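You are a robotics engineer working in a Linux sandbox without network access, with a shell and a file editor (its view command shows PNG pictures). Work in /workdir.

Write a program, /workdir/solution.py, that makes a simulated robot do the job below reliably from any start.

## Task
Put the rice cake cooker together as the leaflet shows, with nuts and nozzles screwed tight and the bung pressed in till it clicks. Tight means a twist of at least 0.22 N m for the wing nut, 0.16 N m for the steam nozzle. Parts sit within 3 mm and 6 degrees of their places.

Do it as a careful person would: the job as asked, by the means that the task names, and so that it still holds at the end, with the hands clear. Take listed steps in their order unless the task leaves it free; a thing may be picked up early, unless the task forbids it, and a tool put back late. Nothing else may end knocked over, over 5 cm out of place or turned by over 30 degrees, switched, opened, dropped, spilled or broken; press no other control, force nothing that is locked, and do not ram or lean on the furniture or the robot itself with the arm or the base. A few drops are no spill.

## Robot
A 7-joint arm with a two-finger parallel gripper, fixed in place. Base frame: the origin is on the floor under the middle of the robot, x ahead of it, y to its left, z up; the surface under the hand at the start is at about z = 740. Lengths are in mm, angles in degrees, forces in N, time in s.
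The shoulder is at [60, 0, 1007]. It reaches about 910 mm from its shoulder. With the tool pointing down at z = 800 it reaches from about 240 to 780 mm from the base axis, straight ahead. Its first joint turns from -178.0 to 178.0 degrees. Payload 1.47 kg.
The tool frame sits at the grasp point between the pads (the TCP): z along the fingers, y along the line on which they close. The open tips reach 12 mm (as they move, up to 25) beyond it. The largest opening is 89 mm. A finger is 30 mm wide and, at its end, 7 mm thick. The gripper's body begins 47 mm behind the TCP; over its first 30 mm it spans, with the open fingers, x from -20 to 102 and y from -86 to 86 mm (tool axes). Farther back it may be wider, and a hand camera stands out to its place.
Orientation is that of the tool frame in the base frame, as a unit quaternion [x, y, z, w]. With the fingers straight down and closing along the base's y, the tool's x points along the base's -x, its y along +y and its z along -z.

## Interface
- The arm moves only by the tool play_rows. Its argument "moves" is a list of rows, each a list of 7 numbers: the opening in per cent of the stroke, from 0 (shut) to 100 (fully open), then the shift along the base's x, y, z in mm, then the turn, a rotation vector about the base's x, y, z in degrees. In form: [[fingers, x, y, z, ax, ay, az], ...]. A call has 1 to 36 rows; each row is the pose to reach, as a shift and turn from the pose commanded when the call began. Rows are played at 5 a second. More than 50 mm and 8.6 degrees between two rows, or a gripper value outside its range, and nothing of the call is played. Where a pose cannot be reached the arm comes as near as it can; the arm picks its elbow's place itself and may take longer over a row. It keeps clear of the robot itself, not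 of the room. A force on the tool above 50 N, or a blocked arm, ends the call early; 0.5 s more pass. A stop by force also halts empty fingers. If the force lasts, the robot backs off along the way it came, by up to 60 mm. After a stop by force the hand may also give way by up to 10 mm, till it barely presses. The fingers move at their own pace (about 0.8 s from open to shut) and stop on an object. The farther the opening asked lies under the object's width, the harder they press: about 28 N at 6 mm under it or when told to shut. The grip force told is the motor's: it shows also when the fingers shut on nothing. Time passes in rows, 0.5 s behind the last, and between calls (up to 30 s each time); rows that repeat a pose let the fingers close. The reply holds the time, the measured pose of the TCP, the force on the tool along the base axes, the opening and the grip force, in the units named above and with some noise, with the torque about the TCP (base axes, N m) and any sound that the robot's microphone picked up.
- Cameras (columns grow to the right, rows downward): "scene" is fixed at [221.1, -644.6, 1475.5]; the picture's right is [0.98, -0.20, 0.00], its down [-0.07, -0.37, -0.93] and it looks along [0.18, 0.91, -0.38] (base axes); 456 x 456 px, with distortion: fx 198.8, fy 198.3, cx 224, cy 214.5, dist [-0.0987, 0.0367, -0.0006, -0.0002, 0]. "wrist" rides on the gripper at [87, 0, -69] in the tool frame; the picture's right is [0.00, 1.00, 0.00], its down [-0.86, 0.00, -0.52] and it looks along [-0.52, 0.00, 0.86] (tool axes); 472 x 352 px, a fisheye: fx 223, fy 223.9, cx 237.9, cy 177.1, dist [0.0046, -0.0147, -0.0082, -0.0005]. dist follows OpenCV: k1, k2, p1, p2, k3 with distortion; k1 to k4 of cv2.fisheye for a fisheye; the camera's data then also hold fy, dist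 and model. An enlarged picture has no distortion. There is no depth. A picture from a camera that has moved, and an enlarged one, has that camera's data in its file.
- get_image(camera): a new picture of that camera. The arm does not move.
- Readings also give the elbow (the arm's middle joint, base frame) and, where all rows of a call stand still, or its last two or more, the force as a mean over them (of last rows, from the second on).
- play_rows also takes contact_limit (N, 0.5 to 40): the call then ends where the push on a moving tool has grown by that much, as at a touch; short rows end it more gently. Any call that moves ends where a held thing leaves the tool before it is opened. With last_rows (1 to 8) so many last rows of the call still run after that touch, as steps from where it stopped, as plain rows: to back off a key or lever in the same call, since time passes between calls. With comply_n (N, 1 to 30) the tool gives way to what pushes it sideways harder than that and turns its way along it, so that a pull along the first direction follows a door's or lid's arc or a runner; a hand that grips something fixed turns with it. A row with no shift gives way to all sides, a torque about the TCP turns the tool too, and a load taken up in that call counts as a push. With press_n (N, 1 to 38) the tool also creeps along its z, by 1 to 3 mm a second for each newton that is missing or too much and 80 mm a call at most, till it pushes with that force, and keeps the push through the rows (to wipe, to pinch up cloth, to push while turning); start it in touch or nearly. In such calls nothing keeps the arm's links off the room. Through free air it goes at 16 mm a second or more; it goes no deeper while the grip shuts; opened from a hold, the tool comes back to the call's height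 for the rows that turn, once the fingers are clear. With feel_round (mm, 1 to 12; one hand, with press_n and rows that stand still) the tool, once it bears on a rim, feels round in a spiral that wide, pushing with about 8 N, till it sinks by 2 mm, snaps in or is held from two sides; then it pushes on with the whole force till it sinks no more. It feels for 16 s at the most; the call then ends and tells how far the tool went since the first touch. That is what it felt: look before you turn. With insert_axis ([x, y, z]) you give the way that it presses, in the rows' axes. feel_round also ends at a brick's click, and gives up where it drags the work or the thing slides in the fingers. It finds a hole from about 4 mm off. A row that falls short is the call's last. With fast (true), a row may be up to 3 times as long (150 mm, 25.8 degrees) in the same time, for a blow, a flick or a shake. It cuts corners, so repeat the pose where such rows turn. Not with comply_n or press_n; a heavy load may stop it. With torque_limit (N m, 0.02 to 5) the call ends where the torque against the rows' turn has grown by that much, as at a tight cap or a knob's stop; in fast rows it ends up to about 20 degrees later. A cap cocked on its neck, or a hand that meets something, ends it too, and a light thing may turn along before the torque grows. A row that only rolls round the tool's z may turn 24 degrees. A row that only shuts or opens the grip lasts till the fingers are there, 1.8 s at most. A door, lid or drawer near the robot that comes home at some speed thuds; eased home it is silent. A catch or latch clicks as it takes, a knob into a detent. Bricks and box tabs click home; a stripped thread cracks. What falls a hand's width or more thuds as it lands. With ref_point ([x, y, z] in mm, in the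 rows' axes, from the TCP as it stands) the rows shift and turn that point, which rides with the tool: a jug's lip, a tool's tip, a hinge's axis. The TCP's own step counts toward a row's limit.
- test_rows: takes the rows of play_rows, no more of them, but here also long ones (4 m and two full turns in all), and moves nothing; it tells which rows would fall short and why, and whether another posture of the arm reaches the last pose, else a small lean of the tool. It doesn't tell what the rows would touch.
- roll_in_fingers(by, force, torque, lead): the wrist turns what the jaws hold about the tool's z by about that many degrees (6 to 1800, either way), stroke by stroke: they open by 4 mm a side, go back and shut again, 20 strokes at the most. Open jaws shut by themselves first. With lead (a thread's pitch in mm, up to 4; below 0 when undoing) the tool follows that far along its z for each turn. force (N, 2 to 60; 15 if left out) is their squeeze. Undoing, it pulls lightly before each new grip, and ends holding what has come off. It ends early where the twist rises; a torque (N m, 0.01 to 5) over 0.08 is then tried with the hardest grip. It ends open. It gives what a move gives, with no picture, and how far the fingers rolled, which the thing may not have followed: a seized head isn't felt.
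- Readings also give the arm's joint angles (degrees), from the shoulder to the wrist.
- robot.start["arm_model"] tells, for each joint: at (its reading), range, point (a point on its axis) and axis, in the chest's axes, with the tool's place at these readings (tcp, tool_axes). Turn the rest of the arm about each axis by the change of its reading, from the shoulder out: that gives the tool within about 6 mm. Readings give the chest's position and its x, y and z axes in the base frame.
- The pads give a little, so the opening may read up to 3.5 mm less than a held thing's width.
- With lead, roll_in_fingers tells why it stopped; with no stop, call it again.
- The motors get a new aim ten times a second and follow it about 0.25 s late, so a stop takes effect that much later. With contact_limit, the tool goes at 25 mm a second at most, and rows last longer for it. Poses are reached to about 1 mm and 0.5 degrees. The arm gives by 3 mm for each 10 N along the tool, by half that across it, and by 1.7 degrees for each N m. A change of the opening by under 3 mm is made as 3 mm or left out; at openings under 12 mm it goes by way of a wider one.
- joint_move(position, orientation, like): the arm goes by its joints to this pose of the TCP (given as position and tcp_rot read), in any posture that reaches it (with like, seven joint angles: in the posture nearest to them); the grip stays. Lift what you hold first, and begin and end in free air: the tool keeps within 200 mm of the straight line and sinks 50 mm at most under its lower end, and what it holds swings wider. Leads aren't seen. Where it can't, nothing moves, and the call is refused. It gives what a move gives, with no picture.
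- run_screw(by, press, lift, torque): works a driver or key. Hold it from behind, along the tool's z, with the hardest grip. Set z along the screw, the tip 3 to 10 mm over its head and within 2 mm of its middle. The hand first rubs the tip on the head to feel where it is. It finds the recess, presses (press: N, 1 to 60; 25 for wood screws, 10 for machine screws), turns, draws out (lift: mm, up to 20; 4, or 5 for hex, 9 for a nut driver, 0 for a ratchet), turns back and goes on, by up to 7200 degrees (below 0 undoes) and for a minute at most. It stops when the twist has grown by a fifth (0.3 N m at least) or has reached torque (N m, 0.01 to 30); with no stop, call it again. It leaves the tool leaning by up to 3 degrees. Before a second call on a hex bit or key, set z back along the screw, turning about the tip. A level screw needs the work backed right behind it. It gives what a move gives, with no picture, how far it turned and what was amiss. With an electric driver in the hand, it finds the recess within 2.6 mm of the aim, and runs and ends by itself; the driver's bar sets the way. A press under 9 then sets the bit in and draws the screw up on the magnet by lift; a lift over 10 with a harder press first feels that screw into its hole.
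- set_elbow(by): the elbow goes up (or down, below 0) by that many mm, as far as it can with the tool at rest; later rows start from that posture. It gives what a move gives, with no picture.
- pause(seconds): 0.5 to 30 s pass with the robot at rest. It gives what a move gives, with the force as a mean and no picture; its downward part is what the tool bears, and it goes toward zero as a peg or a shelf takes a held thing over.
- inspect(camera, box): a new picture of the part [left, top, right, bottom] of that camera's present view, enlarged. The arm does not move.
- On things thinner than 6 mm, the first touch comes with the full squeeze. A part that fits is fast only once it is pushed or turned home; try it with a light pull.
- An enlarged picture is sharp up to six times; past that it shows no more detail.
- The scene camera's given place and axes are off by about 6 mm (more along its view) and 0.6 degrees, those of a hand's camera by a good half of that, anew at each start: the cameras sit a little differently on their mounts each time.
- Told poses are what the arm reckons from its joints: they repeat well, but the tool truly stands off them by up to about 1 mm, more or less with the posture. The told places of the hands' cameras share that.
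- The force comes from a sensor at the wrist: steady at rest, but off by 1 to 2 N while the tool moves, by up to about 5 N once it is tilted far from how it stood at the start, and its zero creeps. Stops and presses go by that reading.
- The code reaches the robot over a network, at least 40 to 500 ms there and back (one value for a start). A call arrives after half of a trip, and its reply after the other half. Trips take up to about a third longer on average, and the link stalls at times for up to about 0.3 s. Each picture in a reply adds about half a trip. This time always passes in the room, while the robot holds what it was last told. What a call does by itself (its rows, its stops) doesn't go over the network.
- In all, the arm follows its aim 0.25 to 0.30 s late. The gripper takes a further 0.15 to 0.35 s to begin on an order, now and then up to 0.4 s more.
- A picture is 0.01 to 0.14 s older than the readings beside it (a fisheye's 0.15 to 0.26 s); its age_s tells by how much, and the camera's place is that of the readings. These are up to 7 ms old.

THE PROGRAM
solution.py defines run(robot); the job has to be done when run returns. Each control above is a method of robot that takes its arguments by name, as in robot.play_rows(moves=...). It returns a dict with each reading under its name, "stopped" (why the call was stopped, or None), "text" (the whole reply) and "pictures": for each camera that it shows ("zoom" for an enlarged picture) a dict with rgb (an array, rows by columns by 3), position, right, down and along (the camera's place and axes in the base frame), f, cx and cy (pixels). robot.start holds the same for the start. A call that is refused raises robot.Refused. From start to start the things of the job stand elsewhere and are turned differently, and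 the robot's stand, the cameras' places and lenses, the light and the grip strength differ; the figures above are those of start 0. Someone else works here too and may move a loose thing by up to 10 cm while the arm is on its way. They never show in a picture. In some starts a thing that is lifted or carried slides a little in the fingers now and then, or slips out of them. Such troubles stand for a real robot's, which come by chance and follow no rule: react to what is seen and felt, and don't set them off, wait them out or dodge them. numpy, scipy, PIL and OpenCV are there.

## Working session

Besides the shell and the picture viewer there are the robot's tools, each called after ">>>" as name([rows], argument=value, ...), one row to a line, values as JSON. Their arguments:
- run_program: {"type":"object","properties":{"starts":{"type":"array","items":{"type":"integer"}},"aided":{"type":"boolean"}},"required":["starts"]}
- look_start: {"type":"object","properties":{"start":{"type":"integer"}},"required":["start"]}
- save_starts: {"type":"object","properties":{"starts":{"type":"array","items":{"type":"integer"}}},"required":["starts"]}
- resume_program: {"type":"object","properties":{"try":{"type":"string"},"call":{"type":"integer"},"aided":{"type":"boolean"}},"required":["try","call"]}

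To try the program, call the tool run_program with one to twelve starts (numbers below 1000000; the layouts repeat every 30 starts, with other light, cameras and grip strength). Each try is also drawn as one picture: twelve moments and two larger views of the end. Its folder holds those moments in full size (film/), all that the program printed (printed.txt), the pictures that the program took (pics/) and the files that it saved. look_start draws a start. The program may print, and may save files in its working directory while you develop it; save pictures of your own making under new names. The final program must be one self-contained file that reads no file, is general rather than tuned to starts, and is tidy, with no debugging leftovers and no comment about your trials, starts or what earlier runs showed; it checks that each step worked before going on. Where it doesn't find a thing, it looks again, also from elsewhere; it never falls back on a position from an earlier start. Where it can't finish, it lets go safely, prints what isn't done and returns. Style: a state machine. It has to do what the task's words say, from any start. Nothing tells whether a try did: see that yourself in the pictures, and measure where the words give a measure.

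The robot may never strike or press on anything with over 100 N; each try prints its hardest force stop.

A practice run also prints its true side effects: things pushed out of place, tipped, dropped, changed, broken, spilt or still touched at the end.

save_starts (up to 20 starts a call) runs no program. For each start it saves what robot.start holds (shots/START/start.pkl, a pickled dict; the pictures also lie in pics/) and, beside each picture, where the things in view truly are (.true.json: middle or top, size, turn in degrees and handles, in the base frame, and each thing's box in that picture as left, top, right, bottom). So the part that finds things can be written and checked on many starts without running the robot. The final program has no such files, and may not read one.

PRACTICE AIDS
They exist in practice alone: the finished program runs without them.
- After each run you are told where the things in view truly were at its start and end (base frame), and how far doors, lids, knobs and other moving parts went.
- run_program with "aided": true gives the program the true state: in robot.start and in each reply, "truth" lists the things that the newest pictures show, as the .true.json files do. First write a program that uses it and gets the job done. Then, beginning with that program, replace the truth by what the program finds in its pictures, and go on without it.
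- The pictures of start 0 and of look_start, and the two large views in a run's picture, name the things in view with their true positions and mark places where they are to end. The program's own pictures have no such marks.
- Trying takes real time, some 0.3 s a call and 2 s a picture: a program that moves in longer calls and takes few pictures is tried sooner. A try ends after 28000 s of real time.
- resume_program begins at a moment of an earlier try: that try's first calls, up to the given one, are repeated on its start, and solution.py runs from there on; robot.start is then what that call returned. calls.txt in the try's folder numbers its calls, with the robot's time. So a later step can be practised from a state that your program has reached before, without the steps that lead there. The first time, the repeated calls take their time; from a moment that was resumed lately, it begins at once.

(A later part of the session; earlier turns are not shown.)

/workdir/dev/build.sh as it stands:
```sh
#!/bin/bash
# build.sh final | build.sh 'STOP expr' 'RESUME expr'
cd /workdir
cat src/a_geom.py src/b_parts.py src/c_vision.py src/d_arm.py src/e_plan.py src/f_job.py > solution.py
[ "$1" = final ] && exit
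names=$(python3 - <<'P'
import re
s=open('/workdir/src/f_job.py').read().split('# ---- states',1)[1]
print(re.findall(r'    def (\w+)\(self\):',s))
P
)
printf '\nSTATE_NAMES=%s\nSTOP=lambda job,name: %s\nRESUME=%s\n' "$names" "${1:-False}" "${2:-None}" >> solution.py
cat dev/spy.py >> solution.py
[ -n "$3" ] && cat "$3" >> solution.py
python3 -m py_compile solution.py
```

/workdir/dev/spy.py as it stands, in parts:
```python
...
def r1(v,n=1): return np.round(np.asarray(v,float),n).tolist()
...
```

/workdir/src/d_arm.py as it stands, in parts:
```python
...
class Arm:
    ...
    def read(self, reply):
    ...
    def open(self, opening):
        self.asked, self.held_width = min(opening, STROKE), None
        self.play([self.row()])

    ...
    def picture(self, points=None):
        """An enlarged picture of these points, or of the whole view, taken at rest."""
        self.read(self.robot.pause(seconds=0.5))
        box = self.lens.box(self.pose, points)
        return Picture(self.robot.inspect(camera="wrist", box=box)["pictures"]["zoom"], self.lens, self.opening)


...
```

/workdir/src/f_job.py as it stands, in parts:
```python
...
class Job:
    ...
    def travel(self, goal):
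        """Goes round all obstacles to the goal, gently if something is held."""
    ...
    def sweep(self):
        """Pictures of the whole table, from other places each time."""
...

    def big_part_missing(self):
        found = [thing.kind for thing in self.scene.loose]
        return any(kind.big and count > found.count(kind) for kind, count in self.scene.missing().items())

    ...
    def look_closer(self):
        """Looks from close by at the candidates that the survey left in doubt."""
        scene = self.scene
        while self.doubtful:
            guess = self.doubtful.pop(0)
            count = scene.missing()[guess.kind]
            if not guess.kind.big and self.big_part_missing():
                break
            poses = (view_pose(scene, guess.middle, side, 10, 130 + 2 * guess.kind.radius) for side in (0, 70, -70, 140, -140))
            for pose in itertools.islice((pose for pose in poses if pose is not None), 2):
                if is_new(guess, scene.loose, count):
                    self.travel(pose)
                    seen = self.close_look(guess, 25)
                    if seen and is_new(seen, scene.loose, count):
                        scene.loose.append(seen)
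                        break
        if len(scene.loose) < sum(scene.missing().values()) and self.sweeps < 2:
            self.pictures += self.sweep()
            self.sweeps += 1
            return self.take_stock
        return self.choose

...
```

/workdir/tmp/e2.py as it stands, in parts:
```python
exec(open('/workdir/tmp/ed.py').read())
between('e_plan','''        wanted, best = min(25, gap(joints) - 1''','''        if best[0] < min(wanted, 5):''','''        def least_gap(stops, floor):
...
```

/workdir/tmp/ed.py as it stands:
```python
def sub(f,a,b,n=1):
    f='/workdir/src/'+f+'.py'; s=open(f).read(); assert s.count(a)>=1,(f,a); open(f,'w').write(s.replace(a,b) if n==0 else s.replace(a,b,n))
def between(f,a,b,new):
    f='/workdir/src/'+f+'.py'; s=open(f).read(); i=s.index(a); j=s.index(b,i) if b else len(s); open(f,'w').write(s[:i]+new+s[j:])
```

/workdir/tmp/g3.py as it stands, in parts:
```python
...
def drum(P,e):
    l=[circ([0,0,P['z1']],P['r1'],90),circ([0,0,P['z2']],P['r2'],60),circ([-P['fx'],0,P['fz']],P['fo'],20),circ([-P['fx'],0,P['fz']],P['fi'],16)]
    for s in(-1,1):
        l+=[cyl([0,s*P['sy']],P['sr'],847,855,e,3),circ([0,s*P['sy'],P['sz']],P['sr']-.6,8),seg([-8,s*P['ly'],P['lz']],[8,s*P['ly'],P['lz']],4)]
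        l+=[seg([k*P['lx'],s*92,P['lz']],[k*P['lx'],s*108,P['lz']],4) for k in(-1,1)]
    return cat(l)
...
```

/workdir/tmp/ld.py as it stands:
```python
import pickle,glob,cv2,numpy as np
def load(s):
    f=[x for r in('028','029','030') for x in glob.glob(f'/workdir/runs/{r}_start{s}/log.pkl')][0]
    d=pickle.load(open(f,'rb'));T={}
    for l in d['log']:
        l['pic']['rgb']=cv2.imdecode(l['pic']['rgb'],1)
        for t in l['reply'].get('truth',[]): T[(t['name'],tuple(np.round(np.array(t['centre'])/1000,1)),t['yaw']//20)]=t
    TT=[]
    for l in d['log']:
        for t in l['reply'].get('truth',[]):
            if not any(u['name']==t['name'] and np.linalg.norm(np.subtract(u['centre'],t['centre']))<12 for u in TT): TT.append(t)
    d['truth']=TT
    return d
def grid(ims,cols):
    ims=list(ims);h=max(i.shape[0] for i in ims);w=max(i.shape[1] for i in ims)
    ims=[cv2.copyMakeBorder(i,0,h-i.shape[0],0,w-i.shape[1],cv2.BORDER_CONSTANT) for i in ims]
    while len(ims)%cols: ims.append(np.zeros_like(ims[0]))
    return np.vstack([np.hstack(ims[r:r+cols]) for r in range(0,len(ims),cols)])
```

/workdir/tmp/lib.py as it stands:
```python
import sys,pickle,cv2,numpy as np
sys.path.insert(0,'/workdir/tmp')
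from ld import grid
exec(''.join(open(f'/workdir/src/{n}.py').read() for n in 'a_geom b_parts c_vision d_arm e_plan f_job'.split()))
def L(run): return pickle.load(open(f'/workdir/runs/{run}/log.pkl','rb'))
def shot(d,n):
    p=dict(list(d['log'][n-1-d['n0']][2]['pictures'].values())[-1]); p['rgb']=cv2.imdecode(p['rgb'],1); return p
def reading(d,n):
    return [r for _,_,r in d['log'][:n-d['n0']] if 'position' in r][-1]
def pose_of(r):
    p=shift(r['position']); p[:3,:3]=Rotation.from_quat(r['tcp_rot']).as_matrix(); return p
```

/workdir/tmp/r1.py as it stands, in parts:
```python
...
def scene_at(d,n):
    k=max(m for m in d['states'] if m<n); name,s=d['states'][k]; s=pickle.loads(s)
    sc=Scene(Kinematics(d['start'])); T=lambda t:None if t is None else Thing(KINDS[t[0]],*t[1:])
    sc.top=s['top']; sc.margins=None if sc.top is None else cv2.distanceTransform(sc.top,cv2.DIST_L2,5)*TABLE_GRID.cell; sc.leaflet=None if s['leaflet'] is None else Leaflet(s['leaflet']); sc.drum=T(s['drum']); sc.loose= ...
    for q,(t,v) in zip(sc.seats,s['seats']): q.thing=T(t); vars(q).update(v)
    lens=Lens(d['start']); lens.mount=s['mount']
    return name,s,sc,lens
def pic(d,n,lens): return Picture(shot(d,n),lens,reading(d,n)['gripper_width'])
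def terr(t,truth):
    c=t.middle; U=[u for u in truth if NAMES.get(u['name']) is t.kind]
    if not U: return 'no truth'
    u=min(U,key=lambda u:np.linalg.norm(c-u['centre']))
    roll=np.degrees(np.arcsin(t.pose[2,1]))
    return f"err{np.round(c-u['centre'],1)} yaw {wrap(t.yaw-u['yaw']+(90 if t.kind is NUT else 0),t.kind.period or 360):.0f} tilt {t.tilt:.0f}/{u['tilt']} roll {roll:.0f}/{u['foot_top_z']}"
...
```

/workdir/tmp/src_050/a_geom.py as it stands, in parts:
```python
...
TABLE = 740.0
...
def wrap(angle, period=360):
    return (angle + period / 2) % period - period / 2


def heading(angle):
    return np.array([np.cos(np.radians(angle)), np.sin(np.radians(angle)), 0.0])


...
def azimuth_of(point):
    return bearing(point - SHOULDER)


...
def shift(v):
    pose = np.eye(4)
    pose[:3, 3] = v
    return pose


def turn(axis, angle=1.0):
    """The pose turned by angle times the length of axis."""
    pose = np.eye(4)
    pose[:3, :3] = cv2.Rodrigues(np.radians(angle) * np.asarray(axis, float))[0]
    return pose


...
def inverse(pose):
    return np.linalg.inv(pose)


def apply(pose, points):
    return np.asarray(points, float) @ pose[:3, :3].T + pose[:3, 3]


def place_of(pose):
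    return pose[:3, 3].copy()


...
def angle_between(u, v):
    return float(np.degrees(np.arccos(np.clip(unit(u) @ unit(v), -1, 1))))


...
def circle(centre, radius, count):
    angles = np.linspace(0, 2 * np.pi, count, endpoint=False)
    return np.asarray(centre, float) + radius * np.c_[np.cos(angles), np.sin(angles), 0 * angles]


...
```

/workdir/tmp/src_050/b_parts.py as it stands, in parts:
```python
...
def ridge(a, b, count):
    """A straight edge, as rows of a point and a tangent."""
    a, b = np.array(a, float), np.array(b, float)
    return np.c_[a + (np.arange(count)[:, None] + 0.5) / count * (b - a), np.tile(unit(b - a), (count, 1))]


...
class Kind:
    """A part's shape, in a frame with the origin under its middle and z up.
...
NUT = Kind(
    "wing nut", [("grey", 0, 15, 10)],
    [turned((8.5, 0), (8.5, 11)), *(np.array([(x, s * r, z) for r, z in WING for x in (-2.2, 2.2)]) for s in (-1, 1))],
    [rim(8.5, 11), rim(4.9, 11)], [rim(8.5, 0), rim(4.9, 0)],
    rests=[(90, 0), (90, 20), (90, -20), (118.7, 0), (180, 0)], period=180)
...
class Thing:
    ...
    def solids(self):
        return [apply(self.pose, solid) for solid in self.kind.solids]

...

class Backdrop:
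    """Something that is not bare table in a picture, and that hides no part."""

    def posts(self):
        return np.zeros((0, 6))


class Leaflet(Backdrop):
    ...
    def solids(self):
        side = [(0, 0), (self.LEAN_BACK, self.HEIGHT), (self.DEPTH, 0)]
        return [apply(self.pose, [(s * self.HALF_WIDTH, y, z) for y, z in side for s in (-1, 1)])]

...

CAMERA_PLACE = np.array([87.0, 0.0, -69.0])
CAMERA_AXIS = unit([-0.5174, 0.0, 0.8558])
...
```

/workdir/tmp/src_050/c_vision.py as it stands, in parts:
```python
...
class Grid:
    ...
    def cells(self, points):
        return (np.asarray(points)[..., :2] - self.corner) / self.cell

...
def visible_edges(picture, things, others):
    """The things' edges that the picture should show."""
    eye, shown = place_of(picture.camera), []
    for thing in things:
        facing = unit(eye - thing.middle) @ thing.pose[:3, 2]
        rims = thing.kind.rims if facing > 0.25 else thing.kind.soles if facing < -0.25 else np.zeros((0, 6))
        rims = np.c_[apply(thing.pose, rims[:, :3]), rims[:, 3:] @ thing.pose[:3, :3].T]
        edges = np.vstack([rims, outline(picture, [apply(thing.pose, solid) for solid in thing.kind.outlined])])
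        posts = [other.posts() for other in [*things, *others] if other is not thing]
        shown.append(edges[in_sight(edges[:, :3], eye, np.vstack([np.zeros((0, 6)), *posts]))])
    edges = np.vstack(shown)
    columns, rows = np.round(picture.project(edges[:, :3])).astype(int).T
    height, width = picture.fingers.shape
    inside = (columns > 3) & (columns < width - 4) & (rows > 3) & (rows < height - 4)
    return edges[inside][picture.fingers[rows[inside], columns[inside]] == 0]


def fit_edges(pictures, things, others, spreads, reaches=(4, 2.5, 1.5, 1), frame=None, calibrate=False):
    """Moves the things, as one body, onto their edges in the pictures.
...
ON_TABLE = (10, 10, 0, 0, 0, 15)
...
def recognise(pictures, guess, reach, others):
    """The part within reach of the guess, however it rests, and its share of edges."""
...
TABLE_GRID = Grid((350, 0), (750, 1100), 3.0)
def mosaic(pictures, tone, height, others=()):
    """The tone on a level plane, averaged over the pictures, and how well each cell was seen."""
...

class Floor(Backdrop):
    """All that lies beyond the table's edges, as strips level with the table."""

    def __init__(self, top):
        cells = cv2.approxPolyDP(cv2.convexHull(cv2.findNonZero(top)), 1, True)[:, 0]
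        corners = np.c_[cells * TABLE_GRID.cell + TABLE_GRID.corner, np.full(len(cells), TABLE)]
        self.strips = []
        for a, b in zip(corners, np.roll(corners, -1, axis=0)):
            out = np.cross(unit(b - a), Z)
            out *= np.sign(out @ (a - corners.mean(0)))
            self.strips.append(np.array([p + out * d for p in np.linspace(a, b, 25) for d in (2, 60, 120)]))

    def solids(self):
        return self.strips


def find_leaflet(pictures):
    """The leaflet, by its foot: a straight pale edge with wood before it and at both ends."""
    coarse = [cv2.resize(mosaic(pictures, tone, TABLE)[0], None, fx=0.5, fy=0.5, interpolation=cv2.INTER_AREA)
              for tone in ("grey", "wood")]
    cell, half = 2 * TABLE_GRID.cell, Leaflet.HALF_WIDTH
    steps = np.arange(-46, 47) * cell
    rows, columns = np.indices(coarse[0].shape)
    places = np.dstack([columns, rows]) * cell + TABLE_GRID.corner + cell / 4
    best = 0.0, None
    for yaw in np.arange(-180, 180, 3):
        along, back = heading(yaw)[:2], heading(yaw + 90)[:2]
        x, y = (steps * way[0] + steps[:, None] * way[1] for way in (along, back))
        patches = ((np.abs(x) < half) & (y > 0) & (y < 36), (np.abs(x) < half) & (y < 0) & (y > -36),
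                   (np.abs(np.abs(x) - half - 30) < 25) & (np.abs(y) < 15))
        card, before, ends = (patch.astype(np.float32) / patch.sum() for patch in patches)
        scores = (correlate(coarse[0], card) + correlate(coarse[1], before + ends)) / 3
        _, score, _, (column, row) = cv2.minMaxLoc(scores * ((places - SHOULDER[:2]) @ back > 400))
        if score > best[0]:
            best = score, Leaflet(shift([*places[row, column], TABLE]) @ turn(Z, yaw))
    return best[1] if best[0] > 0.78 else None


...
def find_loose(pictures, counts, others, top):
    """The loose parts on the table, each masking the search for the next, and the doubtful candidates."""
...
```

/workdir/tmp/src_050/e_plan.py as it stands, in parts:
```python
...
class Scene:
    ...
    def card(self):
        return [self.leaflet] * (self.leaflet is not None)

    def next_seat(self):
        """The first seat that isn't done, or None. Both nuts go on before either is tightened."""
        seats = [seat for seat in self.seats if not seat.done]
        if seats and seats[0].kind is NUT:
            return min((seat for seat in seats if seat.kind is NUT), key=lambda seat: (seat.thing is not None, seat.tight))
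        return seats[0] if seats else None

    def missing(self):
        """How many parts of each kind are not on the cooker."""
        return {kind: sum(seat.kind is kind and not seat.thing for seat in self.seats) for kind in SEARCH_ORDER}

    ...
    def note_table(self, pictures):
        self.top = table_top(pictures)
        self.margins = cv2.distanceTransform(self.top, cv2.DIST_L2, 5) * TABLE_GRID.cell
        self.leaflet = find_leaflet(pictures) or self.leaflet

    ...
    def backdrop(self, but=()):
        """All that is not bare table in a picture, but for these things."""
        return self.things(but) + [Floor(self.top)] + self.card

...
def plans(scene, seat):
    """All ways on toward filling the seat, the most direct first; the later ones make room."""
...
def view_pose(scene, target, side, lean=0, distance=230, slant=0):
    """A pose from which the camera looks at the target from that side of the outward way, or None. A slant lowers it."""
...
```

View /workdir/tmp/a.png

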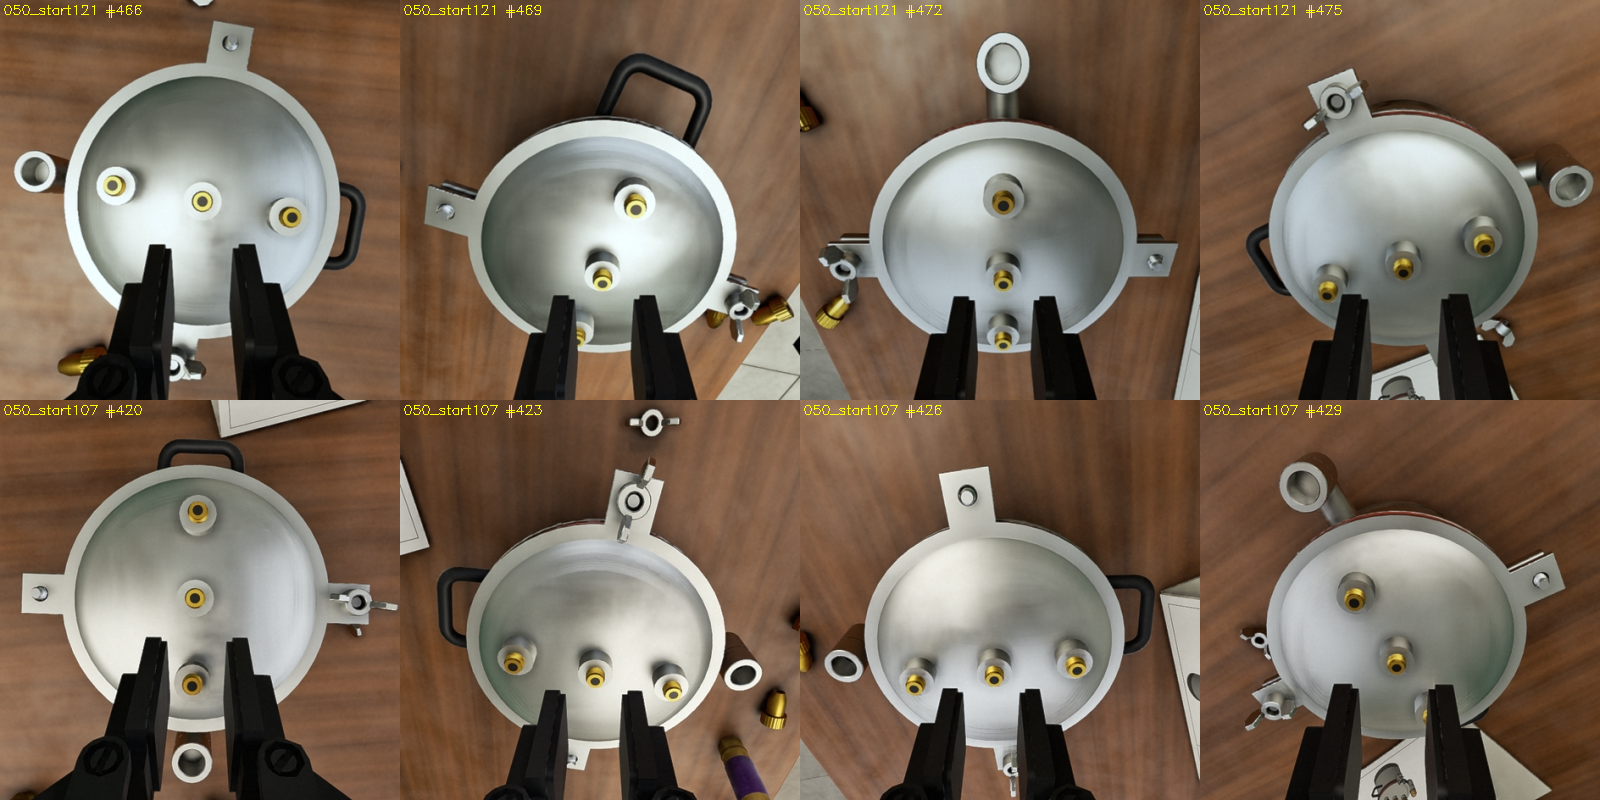

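```bash
cd /workdir; cat > tmp/e.py <<'E'
exec(open('/workdir/tmp/ed.py').read())
sub('f_job','''    def big_part_missing(self):''','''    def sweep_round_cooker(self):
        """Pictures of the table that the cooker hides from farther off."""
        middle, pictures = self.scene.drum.middle, []
        for side in range(-120, 181, 60):
            point = middle * (1, 1, 0) + Z * TABLE + heading(azimuth_of(middle) + side) * 150
            pose = view_pose(self.scene, point, 0, 31, 330)
            if pose is not None:
                self.travel(pose)
                pictures.append(self.arm.picture(circle(point, 170, 16)))
        return pictures

    def big_part_missing(self):''')
sub('f_job','''            self.pictures += self.sweep()
''','''            self.pictures += self.sweep() + self.sweep_round_cooker()
''')
E
python3 tmp/e.py; grep -E '^==|^!!|LOOSE' runs/050_start121/log.txt | tail -22 | cut -c1-220; dev/build.sh "job.troubles>=5" "('050_start121', 475)"
```

```text
== #439 t911.8 survey seat wing nut 
== #462 t945.8 find_cooker seat wing nut 
== #475 t969.0 take_stock seat wing nut 
    LOOSE #475 tube[328.0, 353.0]t0 tube[322.0, 433.0]t0 tube[409.0, 419.0]t0 zzle[292.0, 123.0]t102 zzle[318.0, -67.0]t102 zzle[350.0, 139.0]t102 bung[542.0, -345.0]t0 | doubt  nut[956.0, -346.0]  nut[741.0, -361.0]  nu
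== #475 t969.0 look_closer seat wing nut 
== #515 t1057.3 take_stock seat wing nut 
    LOOSE #515 tube[322.0, 433.0]t0 tube[328.0, 354.0]t0 tube[409.0, 421.0]t0 zzle[318.0, -67.0]t102 zzle[292.0, 124.0]t102 zzle[349.0, 139.0]t102 bung[540.0, -343.0]t64 | doubt  nut[956.0, -345.0]  nut[741.0, -362.0]  n
== #515 t1057.3 look_closer seat wing nut 
== #531 t1106.5 choose seat wing nut 
!! TROUBLE choose no wing nut was found
== #531 t1106.5 recover seat wing nut 
== #533 t1113.4 survey seat wing nut 
== #559 t1149.3 find_cooker seat wing nut 
== #573 t1174.8 take_stock seat wing nut 
    LOOSE #573 tube[413.0, 420.0]t0 tube[321.0, 435.0]t0 tube[331.0, 354.0]t0 zzle[318.0, -67.0]t102 zzle[349.0, 139.0]t102 bung[543.0, -345.0]t0 | doubt zzle[292.0, 124.0] zzle[545.0, -345.0]  nut[741.0, -361.0]  nut[94
== #573 t1174.8 look_closer seat wing nut 
== #606 t1246.9 take_stock seat wing nut 
    LOOSE #606 tube[321.0, 433.0]t0 tube[412.0, 422.0]t0 tube[331.0, 354.0]t0 zzle[318.0, -67.0]t102 zzle[349.0, 139.0]t102 zzle[292.0, 124.0]t102 bung[543.0, -345.0]t0 | doubt  nut[740.0, -355.0]  nut[959.0, -368.0]  nu
== #606 t1246.9 look_closer seat wing nut 
== #621 t1291.1 choose seat wing nut 
!! TROUBLE choose no wing nut was found
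== #621 t1291.1 recover seat wing nut 
```

```bash
cd /workdir; dev/build.sh "job.troubles>=4 or name=='start_thread'" "('050_start121', 439)"
```

```text
(no output)
```

>>> resume_program(try="050_start121", call=439, aided=true)

```text
start 121: the program ran to its end; ended at 1146 s after 113 calls; force stops 0; side effects: none; picture: runs/051_start121/film.png
truly, at the start (base frame, mm): cooker drum middle [507.0, 46.0, 800.0], turned -95.0 degrees; splash plate middle [595.0, -190.0, 786.0], turned -93.0 degrees; sealing ring middle [400.0, -257.0, 744.0], turned 17.0 degrees; cooker lid middle [589.0, 364.0, 755.0], turned -95.0 degrees; bamboo tube middle [319.0, 434.0, 795.0], turned 19.0 degrees; bamboo tube middle [410.0, 418.0, 795.0], turned -5.0 degrees; bamboo tube middle [329.0, 354.0, 795.0], turned 97.0 degrees; wing nut middle [421.0, 234.0, 748.0], turned -140.0 degrees; wing nut middle [337.0, 48.0, 748.0], turned -11.0 degrees; steam nozzle middle [349.0, 139.0, 751.0], turned 160.0 degrees; steam nozzle middle [291.0, 122.0, 751.0], turned 116.0 degrees; steam nozzle middle [317.0, -66.0, 751.0], turned 40.0 degrees; filler bung middle [541.0, -343.0, 755.0], turned -85.0 degrees
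truly, at the end (base frame, mm): cooker drum middle [508.0, 46.0, 800.0], turned -95.0 degrees; sealing ring middle [508.0, 44.0, 844.0], turned 60.0 degrees; cooker lid middle [508.0, 44.0, 863.0], turned -94.0 degrees; bamboo tube middle [319.0, 434.0, 795.0], turned 19.0 degrees; bamboo tube middle [410.0, 418.0, 795.0], turned -5.0 degrees; bamboo tube middle [329.0, 354.0, 795.0], turned 97.0 degrees; wing nut middle [408.0, 51.0, 864.0], turned -82.0 degrees; steam nozzle middle [349.0, 139.0, 751.0], turned 160.0 degrees; steam nozzle middle [291.0, 122.0, 751.0], turned 116.0 degrees; steam nozzle middle [317.0, -66.0, 751.0], turned 40.0 degrees; filler bung middle [541.0, -343.0, 755.0], turned -85.0 degrees; cooker leaflet middle [813.0, -156.0, 873.0], turned -86.0 degrees
Trouble in choose: no wing nut was found
```

```bash
cd /workdir; grep -E '^==|^!!|LOOSE|REC' runs/051_start121/log.txt | cut -c1-330; tail -5 runs/051_start121/log.txt | cut -c1-250
```

```text
== #439 t0 survey seat wing nut 
== #462 t943.5 find_cooker seat wing nut 
== #475 t967.3 take_stock seat wing nut 
    LOOSE #475 tube[328.0, 353.0]t0 tube[322.0, 433.0]t0 tube[409.0, 418.0]t0 zzle[350.0, 139.0]t102 zzle[318.0, -67.0]t102 zzle[292.0, 123.0]t102 bung[542.0, -345.0]t0 | doubt  nut[955.0, -346.0]  nut[741.0, -361.0]  nut[833.0, -354.0]  nut[790.0, -359.0]
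== #475 t967.3 look_closer seat wing nut 
    REC #478 wing nut 0.33 moved [0.2, -1.6, 0.0] -7 err[37.2, -432.6, -0.7] yaw89.7 tilt 119/90
    REC #481 wing nut 0.34 moved [1.5, -12.3, 1.2] 138 err[38.5, -443.3, 0.5] yaw55.2 tilt 121/90
    REC #485 wing nut 0.31 moved [-17.1, -12.8, 0.0] 71 err[111.9, -436.8, 3.2] yaw-12.4 tilt 180/90
    REC #488 wing nut 0.23 moved [-1.3, -3.1, 0.0] 16 err[84.7, -432.1, -0.7] yaw-57.3 tilt 119/90
    REC #492 wing nut 0.00 moved [0.0, 0.0, 0.0] 0 err[86.0, -429.0, -0.7] yaw-73.0 tilt 119/90
== #530 t1076.8 take_stock seat wing nut 
    LOOSE #530 tube[322.0, 434.0]t0 tube[328.0, 354.0]t0 tube[410.0, 420.0]t0 zzle[318.0, -67.0]t102 zzle[350.0, 140.0]t102 zzle[292.0, 124.0]t102 bung[542.0, -345.0]t0 | doubt  nut[741.0, -362.0]  nut[810.0, -359.0]  nut[773.0, -363.0]  nut[843.0, -358.0]
== #530 t1076.8 look_closer seat wing nut 
    REC #533 wing nut 0.33 moved [0.3, -0.6, 0.0] -7 err[37.3, -432.6, -0.7] yaw-89.6 tilt 119/90
    REC #536 wing nut 0.29 moved [0.7, -3.6, 0.0] -7 err[37.7, -435.6, -0.7] yaw-89.5 tilt 119/90
    REC #539 wing nut 0.29 moved [14.6, -0.2, -0.3] -172 err[120.6, -429.2, 0.5] yaw-24.8 tilt 90/90
    REC #542 wing nut 0.38 moved [4.2, -2.2, 0.0] 8 err[110.2, -431.2, 0.8] yaw-25.2 tilt 90/90
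    REC #545 wing nut 0.31 moved [8.5, 0.1, 0.0] 1 err[77.5, -432.9, 3.2] yaw27.9 tilt 180/90
    REC #548 wing nut 0.25 moved [14.7, -2.4, 0.0] 11 err[83.7, -435.4, 3.2] yaw37.9 tilt 180/90
    REC #552 wing nut 0.28 moved [0.7, -14.6, 2.4] 19 err[139.7, -442.6, 3.2] yaw-14.1 tilt 180/90
== #552 t1144.2 choose seat wing nut 
!! TROUBLE choose no wing nut was found
== #552 t1144.2 recover seat wing nut 
  #550 t1144.2 join    p[706.1, -339.8, 881.8] w88.8 F[0.6, 0.2, -0.6] M0.0 q[-27, 38, -1, 90, 5, 22, 133]  
    REC #552 wing nut 0.28 moved [0.7, -14.6, 2.4] 19 err[139.7, -442.6, 3.2] yaw-14.1 tilt 180/90
== #552 t1144.2 choose seat wing nut 
!! TROUBLE choose no wing nut was found
== #552 t1144.2 recover seat wing nut 
```

```bash
cd /workdir; cat > tmp/m1.py <<'E'
__name__='x'; exec(open('/workdir/tmp/r1.py').read())
d=L('051_start121')
name,s,sc,lens=scene_at(d,531)
ns=[n for n,(nm,kw,r) in enumerate(d['log'],1+d['n0']) if nm=='inspect' and (n<=462 or 492<n<=530)]
print(ns)
P=[pic(d,n,lens) for n in ns]
others=sc.cooker+sc.card+sc.loose+[Floor(sc.top)]
g,w=mosaic(P,'grey',TABLE+10,others)
wood,_=mosaic(P,'wood',TABLE+10,others)
im=np.dstack([g*255,np.clip(w,0,1)*80+g*175,wood*200]).clip(0,255).astype(np.uint8)
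for p in sc.card[0].solids()[0]: cv2.circle(im,tuple(np.int32(TABLE_GRID.cells(p))),2,(0,255,255),-1)
cv2.circle(im,tuple(np.int32(TABLE_GRID.cells([704,70]))),9,(0,255,0),1)
im=cv2.resize(im[150:600,130:400],None,fx=1.8,fy=1.8)
ims=[cv2.resize(p.rgb[...,::-1],(270,270),interpolation=cv2.INTER_AREA) for p in P[-6:]+P[1:4]]
G=grid(ims,3); cv2.imwrite('tmp/a.png',np.hstack([im[:810],G[:810]]))
E
python3 tmp/m1.py
```

```text
[443, 446, 449, 452, 455, 459, 462, 496, 499, 502, 505, 508, 512, 515, 518, 521, 524, 527, 530]
```

View /workdir/tmp/a.png

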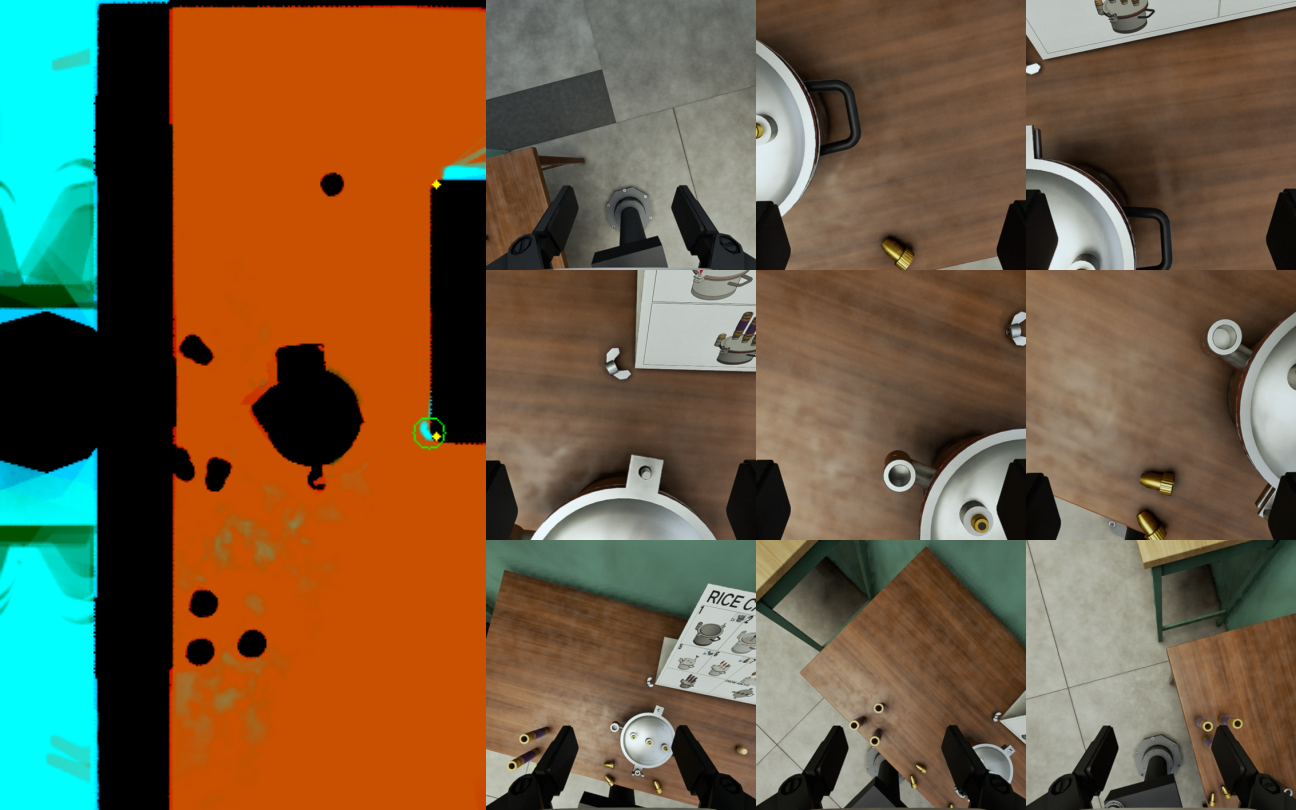

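```bash
cd /workdir; cat tmp/lib.py | head -30; cat > tmp/e.py <<'E'
exec(open('/workdir/tmp/ed.py').read())
between('b_parts','class Backdrop:','CAMERA_PLACE =','''class Leaflet(Thing):
    """The card that leans back on the table; its frame has x along the foot and y toward the back."""
    HALF_WIDTH, HEIGHT, LEAN_BACK, DEPTH = 210, 266, 134, 193

    def __init__(self, pose):
        corners = np.array([(s * self.HALF_WIDTH, y, z) for y, z in ((0, 0), (self.LEAN_BACK, self.HEIGHT), (self.DEPTH, 0))
                            for s in (-1, 1)])
        edges = [ridge(corners[a], corners[b], 60) for a, b in ((0, 1), (0, 2), (1, 3))]
        super().__init__(Kind("leaflet", [], [corners], edges, outlined=slice(0, 0)), pose)

    def posts(self):
        return NO_POSTS

    def distances(self, points):
        x, y, z = apply(inverse(self.pose), points).T
        face = (z * self.LEAN_BACK - y * self.HEIGHT) / np.hypot(self.LEAN_BACK, self.HEIGHT)
        return np.max([np.abs(x) - self.HALF_WIDTH, face, z - self.HEIGHT], axis=0)


''')
sub('b_parts','''class Leaflet(Thing):''','''NO_POSTS = np.zeros((0, 6))


class Leaflet(Thing):''')
sub('c_vision','class Floor(Backdrop):','class Floor:')
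sub('c_vision','''        return self.strips

''','''        return self.strips

    def posts(self):
        return NO_POSTS

''')
sub('c_vision','np.vstack([np.zeros((0, 6)), *posts])','np.vstack([NO_POSTS, *posts])')
sub('c_vision','''    return best[1] if best[0] > 0.78 else None
''','''    if best[0] < 0.78:
        return None
    leaflets = [Leaflet(best[1] @ shift(X * aside)) for aside in (0, -15, 15)]
    return max(leaflets, key=lambda leaflet: fit_edges(pictures, [leaflet], [], ON_TABLE, (8, 5, 3, 1.5))[1])
''')
sub('c_vision','best = score, Leaflet(shift([*places[row, column], TABLE]) @ turn(Z, yaw))','best = score, shift([*places[row, column], TABLE]) @ turn(Z, yaw)')
E
python3 tmp/e.py; dev/build.sh final
cat > tmp/m2.py <<'E'
__name__='x'; exec(open('/workdir/tmp/r1.py').read())
import glob
for run in sys.argv[1:]:
    d=L(run)
    ks=sorted(d['states']); 
    k0=[k for k in ks if d['states'][k][0]=='take_stock'][0]
    k1=[k for k in ks if d['states'][k][0]=='find_cooker'][0]
    name,s,sc,lens=scene_at(d,k0+1)
    if name not in('take_stock','look_closer','choose','pick'): print(name)
    ns=[n for n,(nm,kw,r) in enumerate(d['log'],1+d['n0']) if nm=='inspect' and n<=k1]
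    P=[pic(d,n,lens) for n in ns]
    T=[u for _,_,r in d['log'][:60] for u in (r.get('truth') or []) if 'leaflet' in u['name']]
    t0=time.time(); lf=find_leaflet(P)
    if not T or lf is None: print(run,'none',bool(T)); continue
    def e(l): 
        v=apply(inverse(l.pose),T[0]['centre']); return np.round(v,1), round(wrap(l.yaw-T[0]['yaw'],90),1)
    print(run,e(sc.leaflet) if sc.leaflet else None,e(lf),'%.1fs'%(time.time()-t0))
E
cat tmp/lib.py | head -5; ls runs | tail -40 | tr '\n' ' '
```

```text
import sys,pickle,cv2,numpy as np
sys.path.insert(0,'/workdir/tmp')
from ld import grid
exec(''.join(open(f'/workdir/src/{n}.py').read() for n in 'a_geom b_parts c_vision d_arm e_plan f_job'.split()))
def L(run): return pickle.load(open(f'/workdir/runs/{run}/log.pkl','rb'))
def shot(d,n):
    p=dict(list(d['log'][n-1-d['n0']][2]['pictures'].values())[-1]); p['rgb']=cv2.imdecode(p['rgb'],1); return p
def reading(d,n):
    return [r for _,_,r in d['log'][:n-d['n0']] if 'position' in r][-1]
def pose_of(r):
    p=shift(r['position']); p[:3,:3]=Rotation.from_quat(r['tcp_rot']).as_matrix(); return p
import sys,pickle,cv2,numpy as np
sys.path.insert(0,'/workdir/tmp')
from ld import grid
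exec(''.join(open(f'/workdir/src/{n}.py').read() for n in 'a_geom b_parts c_vision d_arm e_plan f_job'.split()))
def L(run): return pickle.load(open(f'/workdir/runs/{run}/log.pkl','rb'))
047_start76 047_start77 047_start78 047_start79 047_start90 047_start91 047_start92 047_start93 047_start94 048_start75 048_start76 048_start77 048_start78 048_start90 048_start91 048_start92 048_start93 049_start100 049_start101 049_start102 049_start103 049_start104 049_start105 049_start76 049_start95 049_start96 049_start97 049_start98 049_start99 050_start106 050_start107 050_start108 050_start109 050_start120 050_start121 050_start122 050_start123 050_start124 050_start125 051_start121 
```

```bash
cd /workdir; python3 tmp/m2.py $(ls runs | grep -E '^(047|049|050)') 2>&1 | cut -c1-200
```

```text
Traceback (most recent call last):
  File "/workdir/tmp/m2.py", line 6, in <module>
    k0=[k for k in ks if d['states'][k][0]=='take_stock'][0]
       ~~~~~~~~~~~~~~~~~~~~~~~~~~~~~~~~~~~~~~~~~~~~~~~~~~^^^
IndexError: list index out of range
```

```bash
cd /workdir; python3 - <<'E'
s=open('tmp/m2.py').read()
s=s.replace("""    k0=[k for k in ks if d['states'][k][0]=='take_stock'][0]
""","""    k0=[k for k in ks if d['states'][k][0]=='pick'][0]
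""")
open('tmp/m2.py','w').write(s)
E
python3 tmp/m2.py $(ls runs | grep -E '^(047|049|050)') 2>&1 | cut -c1-200
```

```text
047_start73 (array([  0.7,  94.8, 133. ]), 1.0) (array([ -0.5,  92.7, 133. ]), 0.2) 1.2s
047_start74 (array([ -1.4,  96.9, 133. ]), 0.0) (array([ -2.2,  94. , 133. ]), 0.1) 1.1s
047_start75 (array([  0.4,  95. , 133. ]), -1.0) (array([  3.2,  93. , 133. ]), 0.4) 1.2s
047_start76 (array([  0.,  94., 133.]), 1.0) (array([  4.3,  90.9, 133. ]), -0.0) 1.2s
047_start77 (array([ -4.3,  95.2, 133. ]), -1.0) (array([  1.6,  94.8, 133. ]), 0.4) 1.2s
047_start78 (array([ -1.5,  95.5, 133. ]), -2.0) (array([  0.9,  95. , 133. ]), -0.2) 1.2s
047_start79 (array([ -0.7,  95.1, 133. ]), 1.0) (array([ -0.2,  94.1, 133. ]), -0.4) 1.2s
047_start90 (array([ -1.4,  94. , 133. ]), -1.0) (array([ -0.2,  94.2, 133. ]), -0.4) 1.1s
047_start91 (array([ -2.5,  95.8, 133. ]), -1.0) (array([  1.9,  95.3, 133. ]), -0.1) 1.2s
047_start92 (array([ -6.3,  95.9, 133. ]), 1.0) (array([ -0.7,  95.3, 133. ]), 0.1) 1.1s
047_start93 (array([ -3.5,  94.7, 133. ]), 1.0) (array([ -0.3,  93.6, 133. ]), -0.4) 1.2s
047_start94 (array([ -2.8,  94.1, 133. ]), 1.0) (array([ -0.2,  94.6, 133. ]), 0.1) 1.2s
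049_start100 (array([  2.1,  95.7, 133. ]), -1.0) (array([-1.00e-01,  9.42e+01,  1.33e+02]), 0.0) 1.1s
049_start101 (array([ -0.6,  97. , 133. ]), 2.0) (array([  2.7,  95.5, 133. ]), 0.3) 1.1s
049_start102 (array([ -2.6,  96.8, 133. ]), -1.0) (array([ -0.7,  94.7, 133. ]), 0.3) 1.2s
049_start103 (array([  0.7,  94.8, 133. ]), 1.0) (array([  1.5,  94.7, 133. ]), 0.3) 1.1s
049_start104 (array([ -1.4,  96.9, 133. ]), 0.0) (array([ -0.2,  94.3, 133. ]), 0.3) 1.1s
049_start105 (array([  0.4,  95. , 133. ]), -1.0) (array([  1.4,  94. , 133. ]), 0.2) 1.2s
049_start76 (array([  0.,  94., 133.]), 1.0) (array([  0.8,  94.6, 133. ]), -0.1) 1.2s
049_start95 (array([ -3. ,  93.5, 133. ]), 1.0) (array([ -2.1,  92.6, 133. ]), -0.2) 1.2s
049_start96 (array([ -0.8,  95.2, 133. ]), 0.0) (array([  1.6,  95.1, 133. ]), -0.2) 1.1s
049_start97 (array([ -2.8,  94.9, 133. ]), 1.0) (array([ -0.8,  93.7, 133. ]), 0.4) 1.1s
049_start98 (array([1.00e-01, 9.63e+01, 1.33e+02]), 0.0) (array([  0.7,  95.7, 133. ]), 0.3) 1.2s
049_start99 (array([ -2.8,  94.7, 133. ]), 1.0) (array([ -0.3,  94.6, 133. ]), 0.4) 1.2s
050_start106 (array([  0.7,  93.3, 133. ]), 1.0) (array([  1. ,  94.1, 133. ]), -0.2) 1.2s
050_start107 (array([ -4.3,  95.2, 133. ]), -1.0) (array([  0.7,  95.5, 133. ]), 0.5) 1.1s
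050_start108 (array([ -1.5,  95.5, 133. ]), -2.0) (array([  0.9,  93.8, 133. ]), -0.2) 1.2s
050_start109 (array([ -0.7,  95.1, 133. ]), 1.0) (array([  0.4,  94.4, 133. ]), -0.2) 1.2s
050_start120 (array([ -1.4,  94. , 133. ]), -1.0) (array([1.00e-01, 9.46e+01, 1.33e+02]), -0.4) 1.2s
050_start121 (array([ -2.5,  95.8, 133. ]), -1.0) (array([ -1.1,  93.4, 133. ]), -0.3) 1.2s
050_start122 (array([ -6.3,  95.9, 133. ]), 1.0) (array([ -1.1,  94.7, 133. ]), 0.1) 1.2s
050_start123 (array([ -0.2,  96.1, 133. ]), -2.0) (array([ -1.6,  95.2, 133. ]), -0.5) 1.3s
050_start124 (array([ -2.8,  94.1, 133. ]), 1.0) (array([1.00e-01, 9.37e+01, 1.33e+02]), 0.3) 1.3s
050_start125 (array([  1.7,  97.2, 133. ]), 1.0) (array([ -0.7,  95.8, 133. ]), 0.0) 1.2s
```

```bash
cd /workdir; cat > tmp/m1.py <<'E'
__name__='x'; exec(open('/workdir/tmp/r1.py').read())
d=L('051_start121')
name,s,sc,lens=scene_at(d,531)
for ns in ([n for n,(nm,kw,r) in enumerate(d['log'],1+d['n0']) if nm=='inspect' and (n<=462)],[n for n,(nm,kw,r) in enumerate(d['log'],1+d['n0']) if nm=='inspect' and (n<=462 or 492<n<=530)]):
    P=[pic(d,n,lens) for n in ns]
    sc.note_table(P); print(sc.leaflet.pose[:3,3],sc.leaflet.yaw)
    f,dd=find_loose(P,sc.missing(),sc.cooker+sc.card,sc.top)
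    print([(t.kind.name[-4:],t.middle.round(),round(t.tilt)) for t in f if t.kind is NUT],[(t.kind.name[-4:],t.middle.round()) for t in dd])
sc.loose=f+[t for t in dd if t.kind is NUT][:1]*(not any(t.kind is NUT for t in f))
p=pic(d,524,lens); nut=[t for t in sc.loose if t.kind is NUT][0]
sh,seen=recognise([p],nut,25,sc.backdrop([nut])); print(sh,terr(seen,d['log'][524-1-d['n0']][2]['truth']))
nut.pose=seen.pose
seat=sc.next_seat(); print(seat.kind.name)
t0=time.time()
for pl in itertools.islice(plans(sc,seat),3): print(pl.thing.kind.name,pl.grasp.cost,pl.goal is not None and place_of(pl.goal).round(), angle_between((pl.thing.pose@pl.grasp.on_part)[:3,2],-Z),time.time()-t0)
E
python3 tmp/m1.py
```

```text
[ 719.12536446 -161.19660055  740.        ] -86.26537513964179
[(' nut', array([706.,  68., 749.]), 90)] []
[ 719.57138158 -163.3484418   740.        ] -86.32709483637893
[(' nut', array([706.,  68., 748.]), 90)] []
1.0 err[ 1.6 -2.1  0.5] yaw -1 tilt 90/90 roll 1/[734.0, 762.0]
wing nut
wing nut 25.469953324498533 [629. 217. 769.] 23.99999999999999 1.0685415267944336
wing nut 25.521228481845885 [620. 217. 769.] 23.99999999999999 1.140087366104126
wing nut 25.92332223316048 [621. 224. 769.] 35.999999999999986 1.2108173370361328
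```

```bash
cd /workdir; dev/build.sh False None
```

```text
(no output)
```

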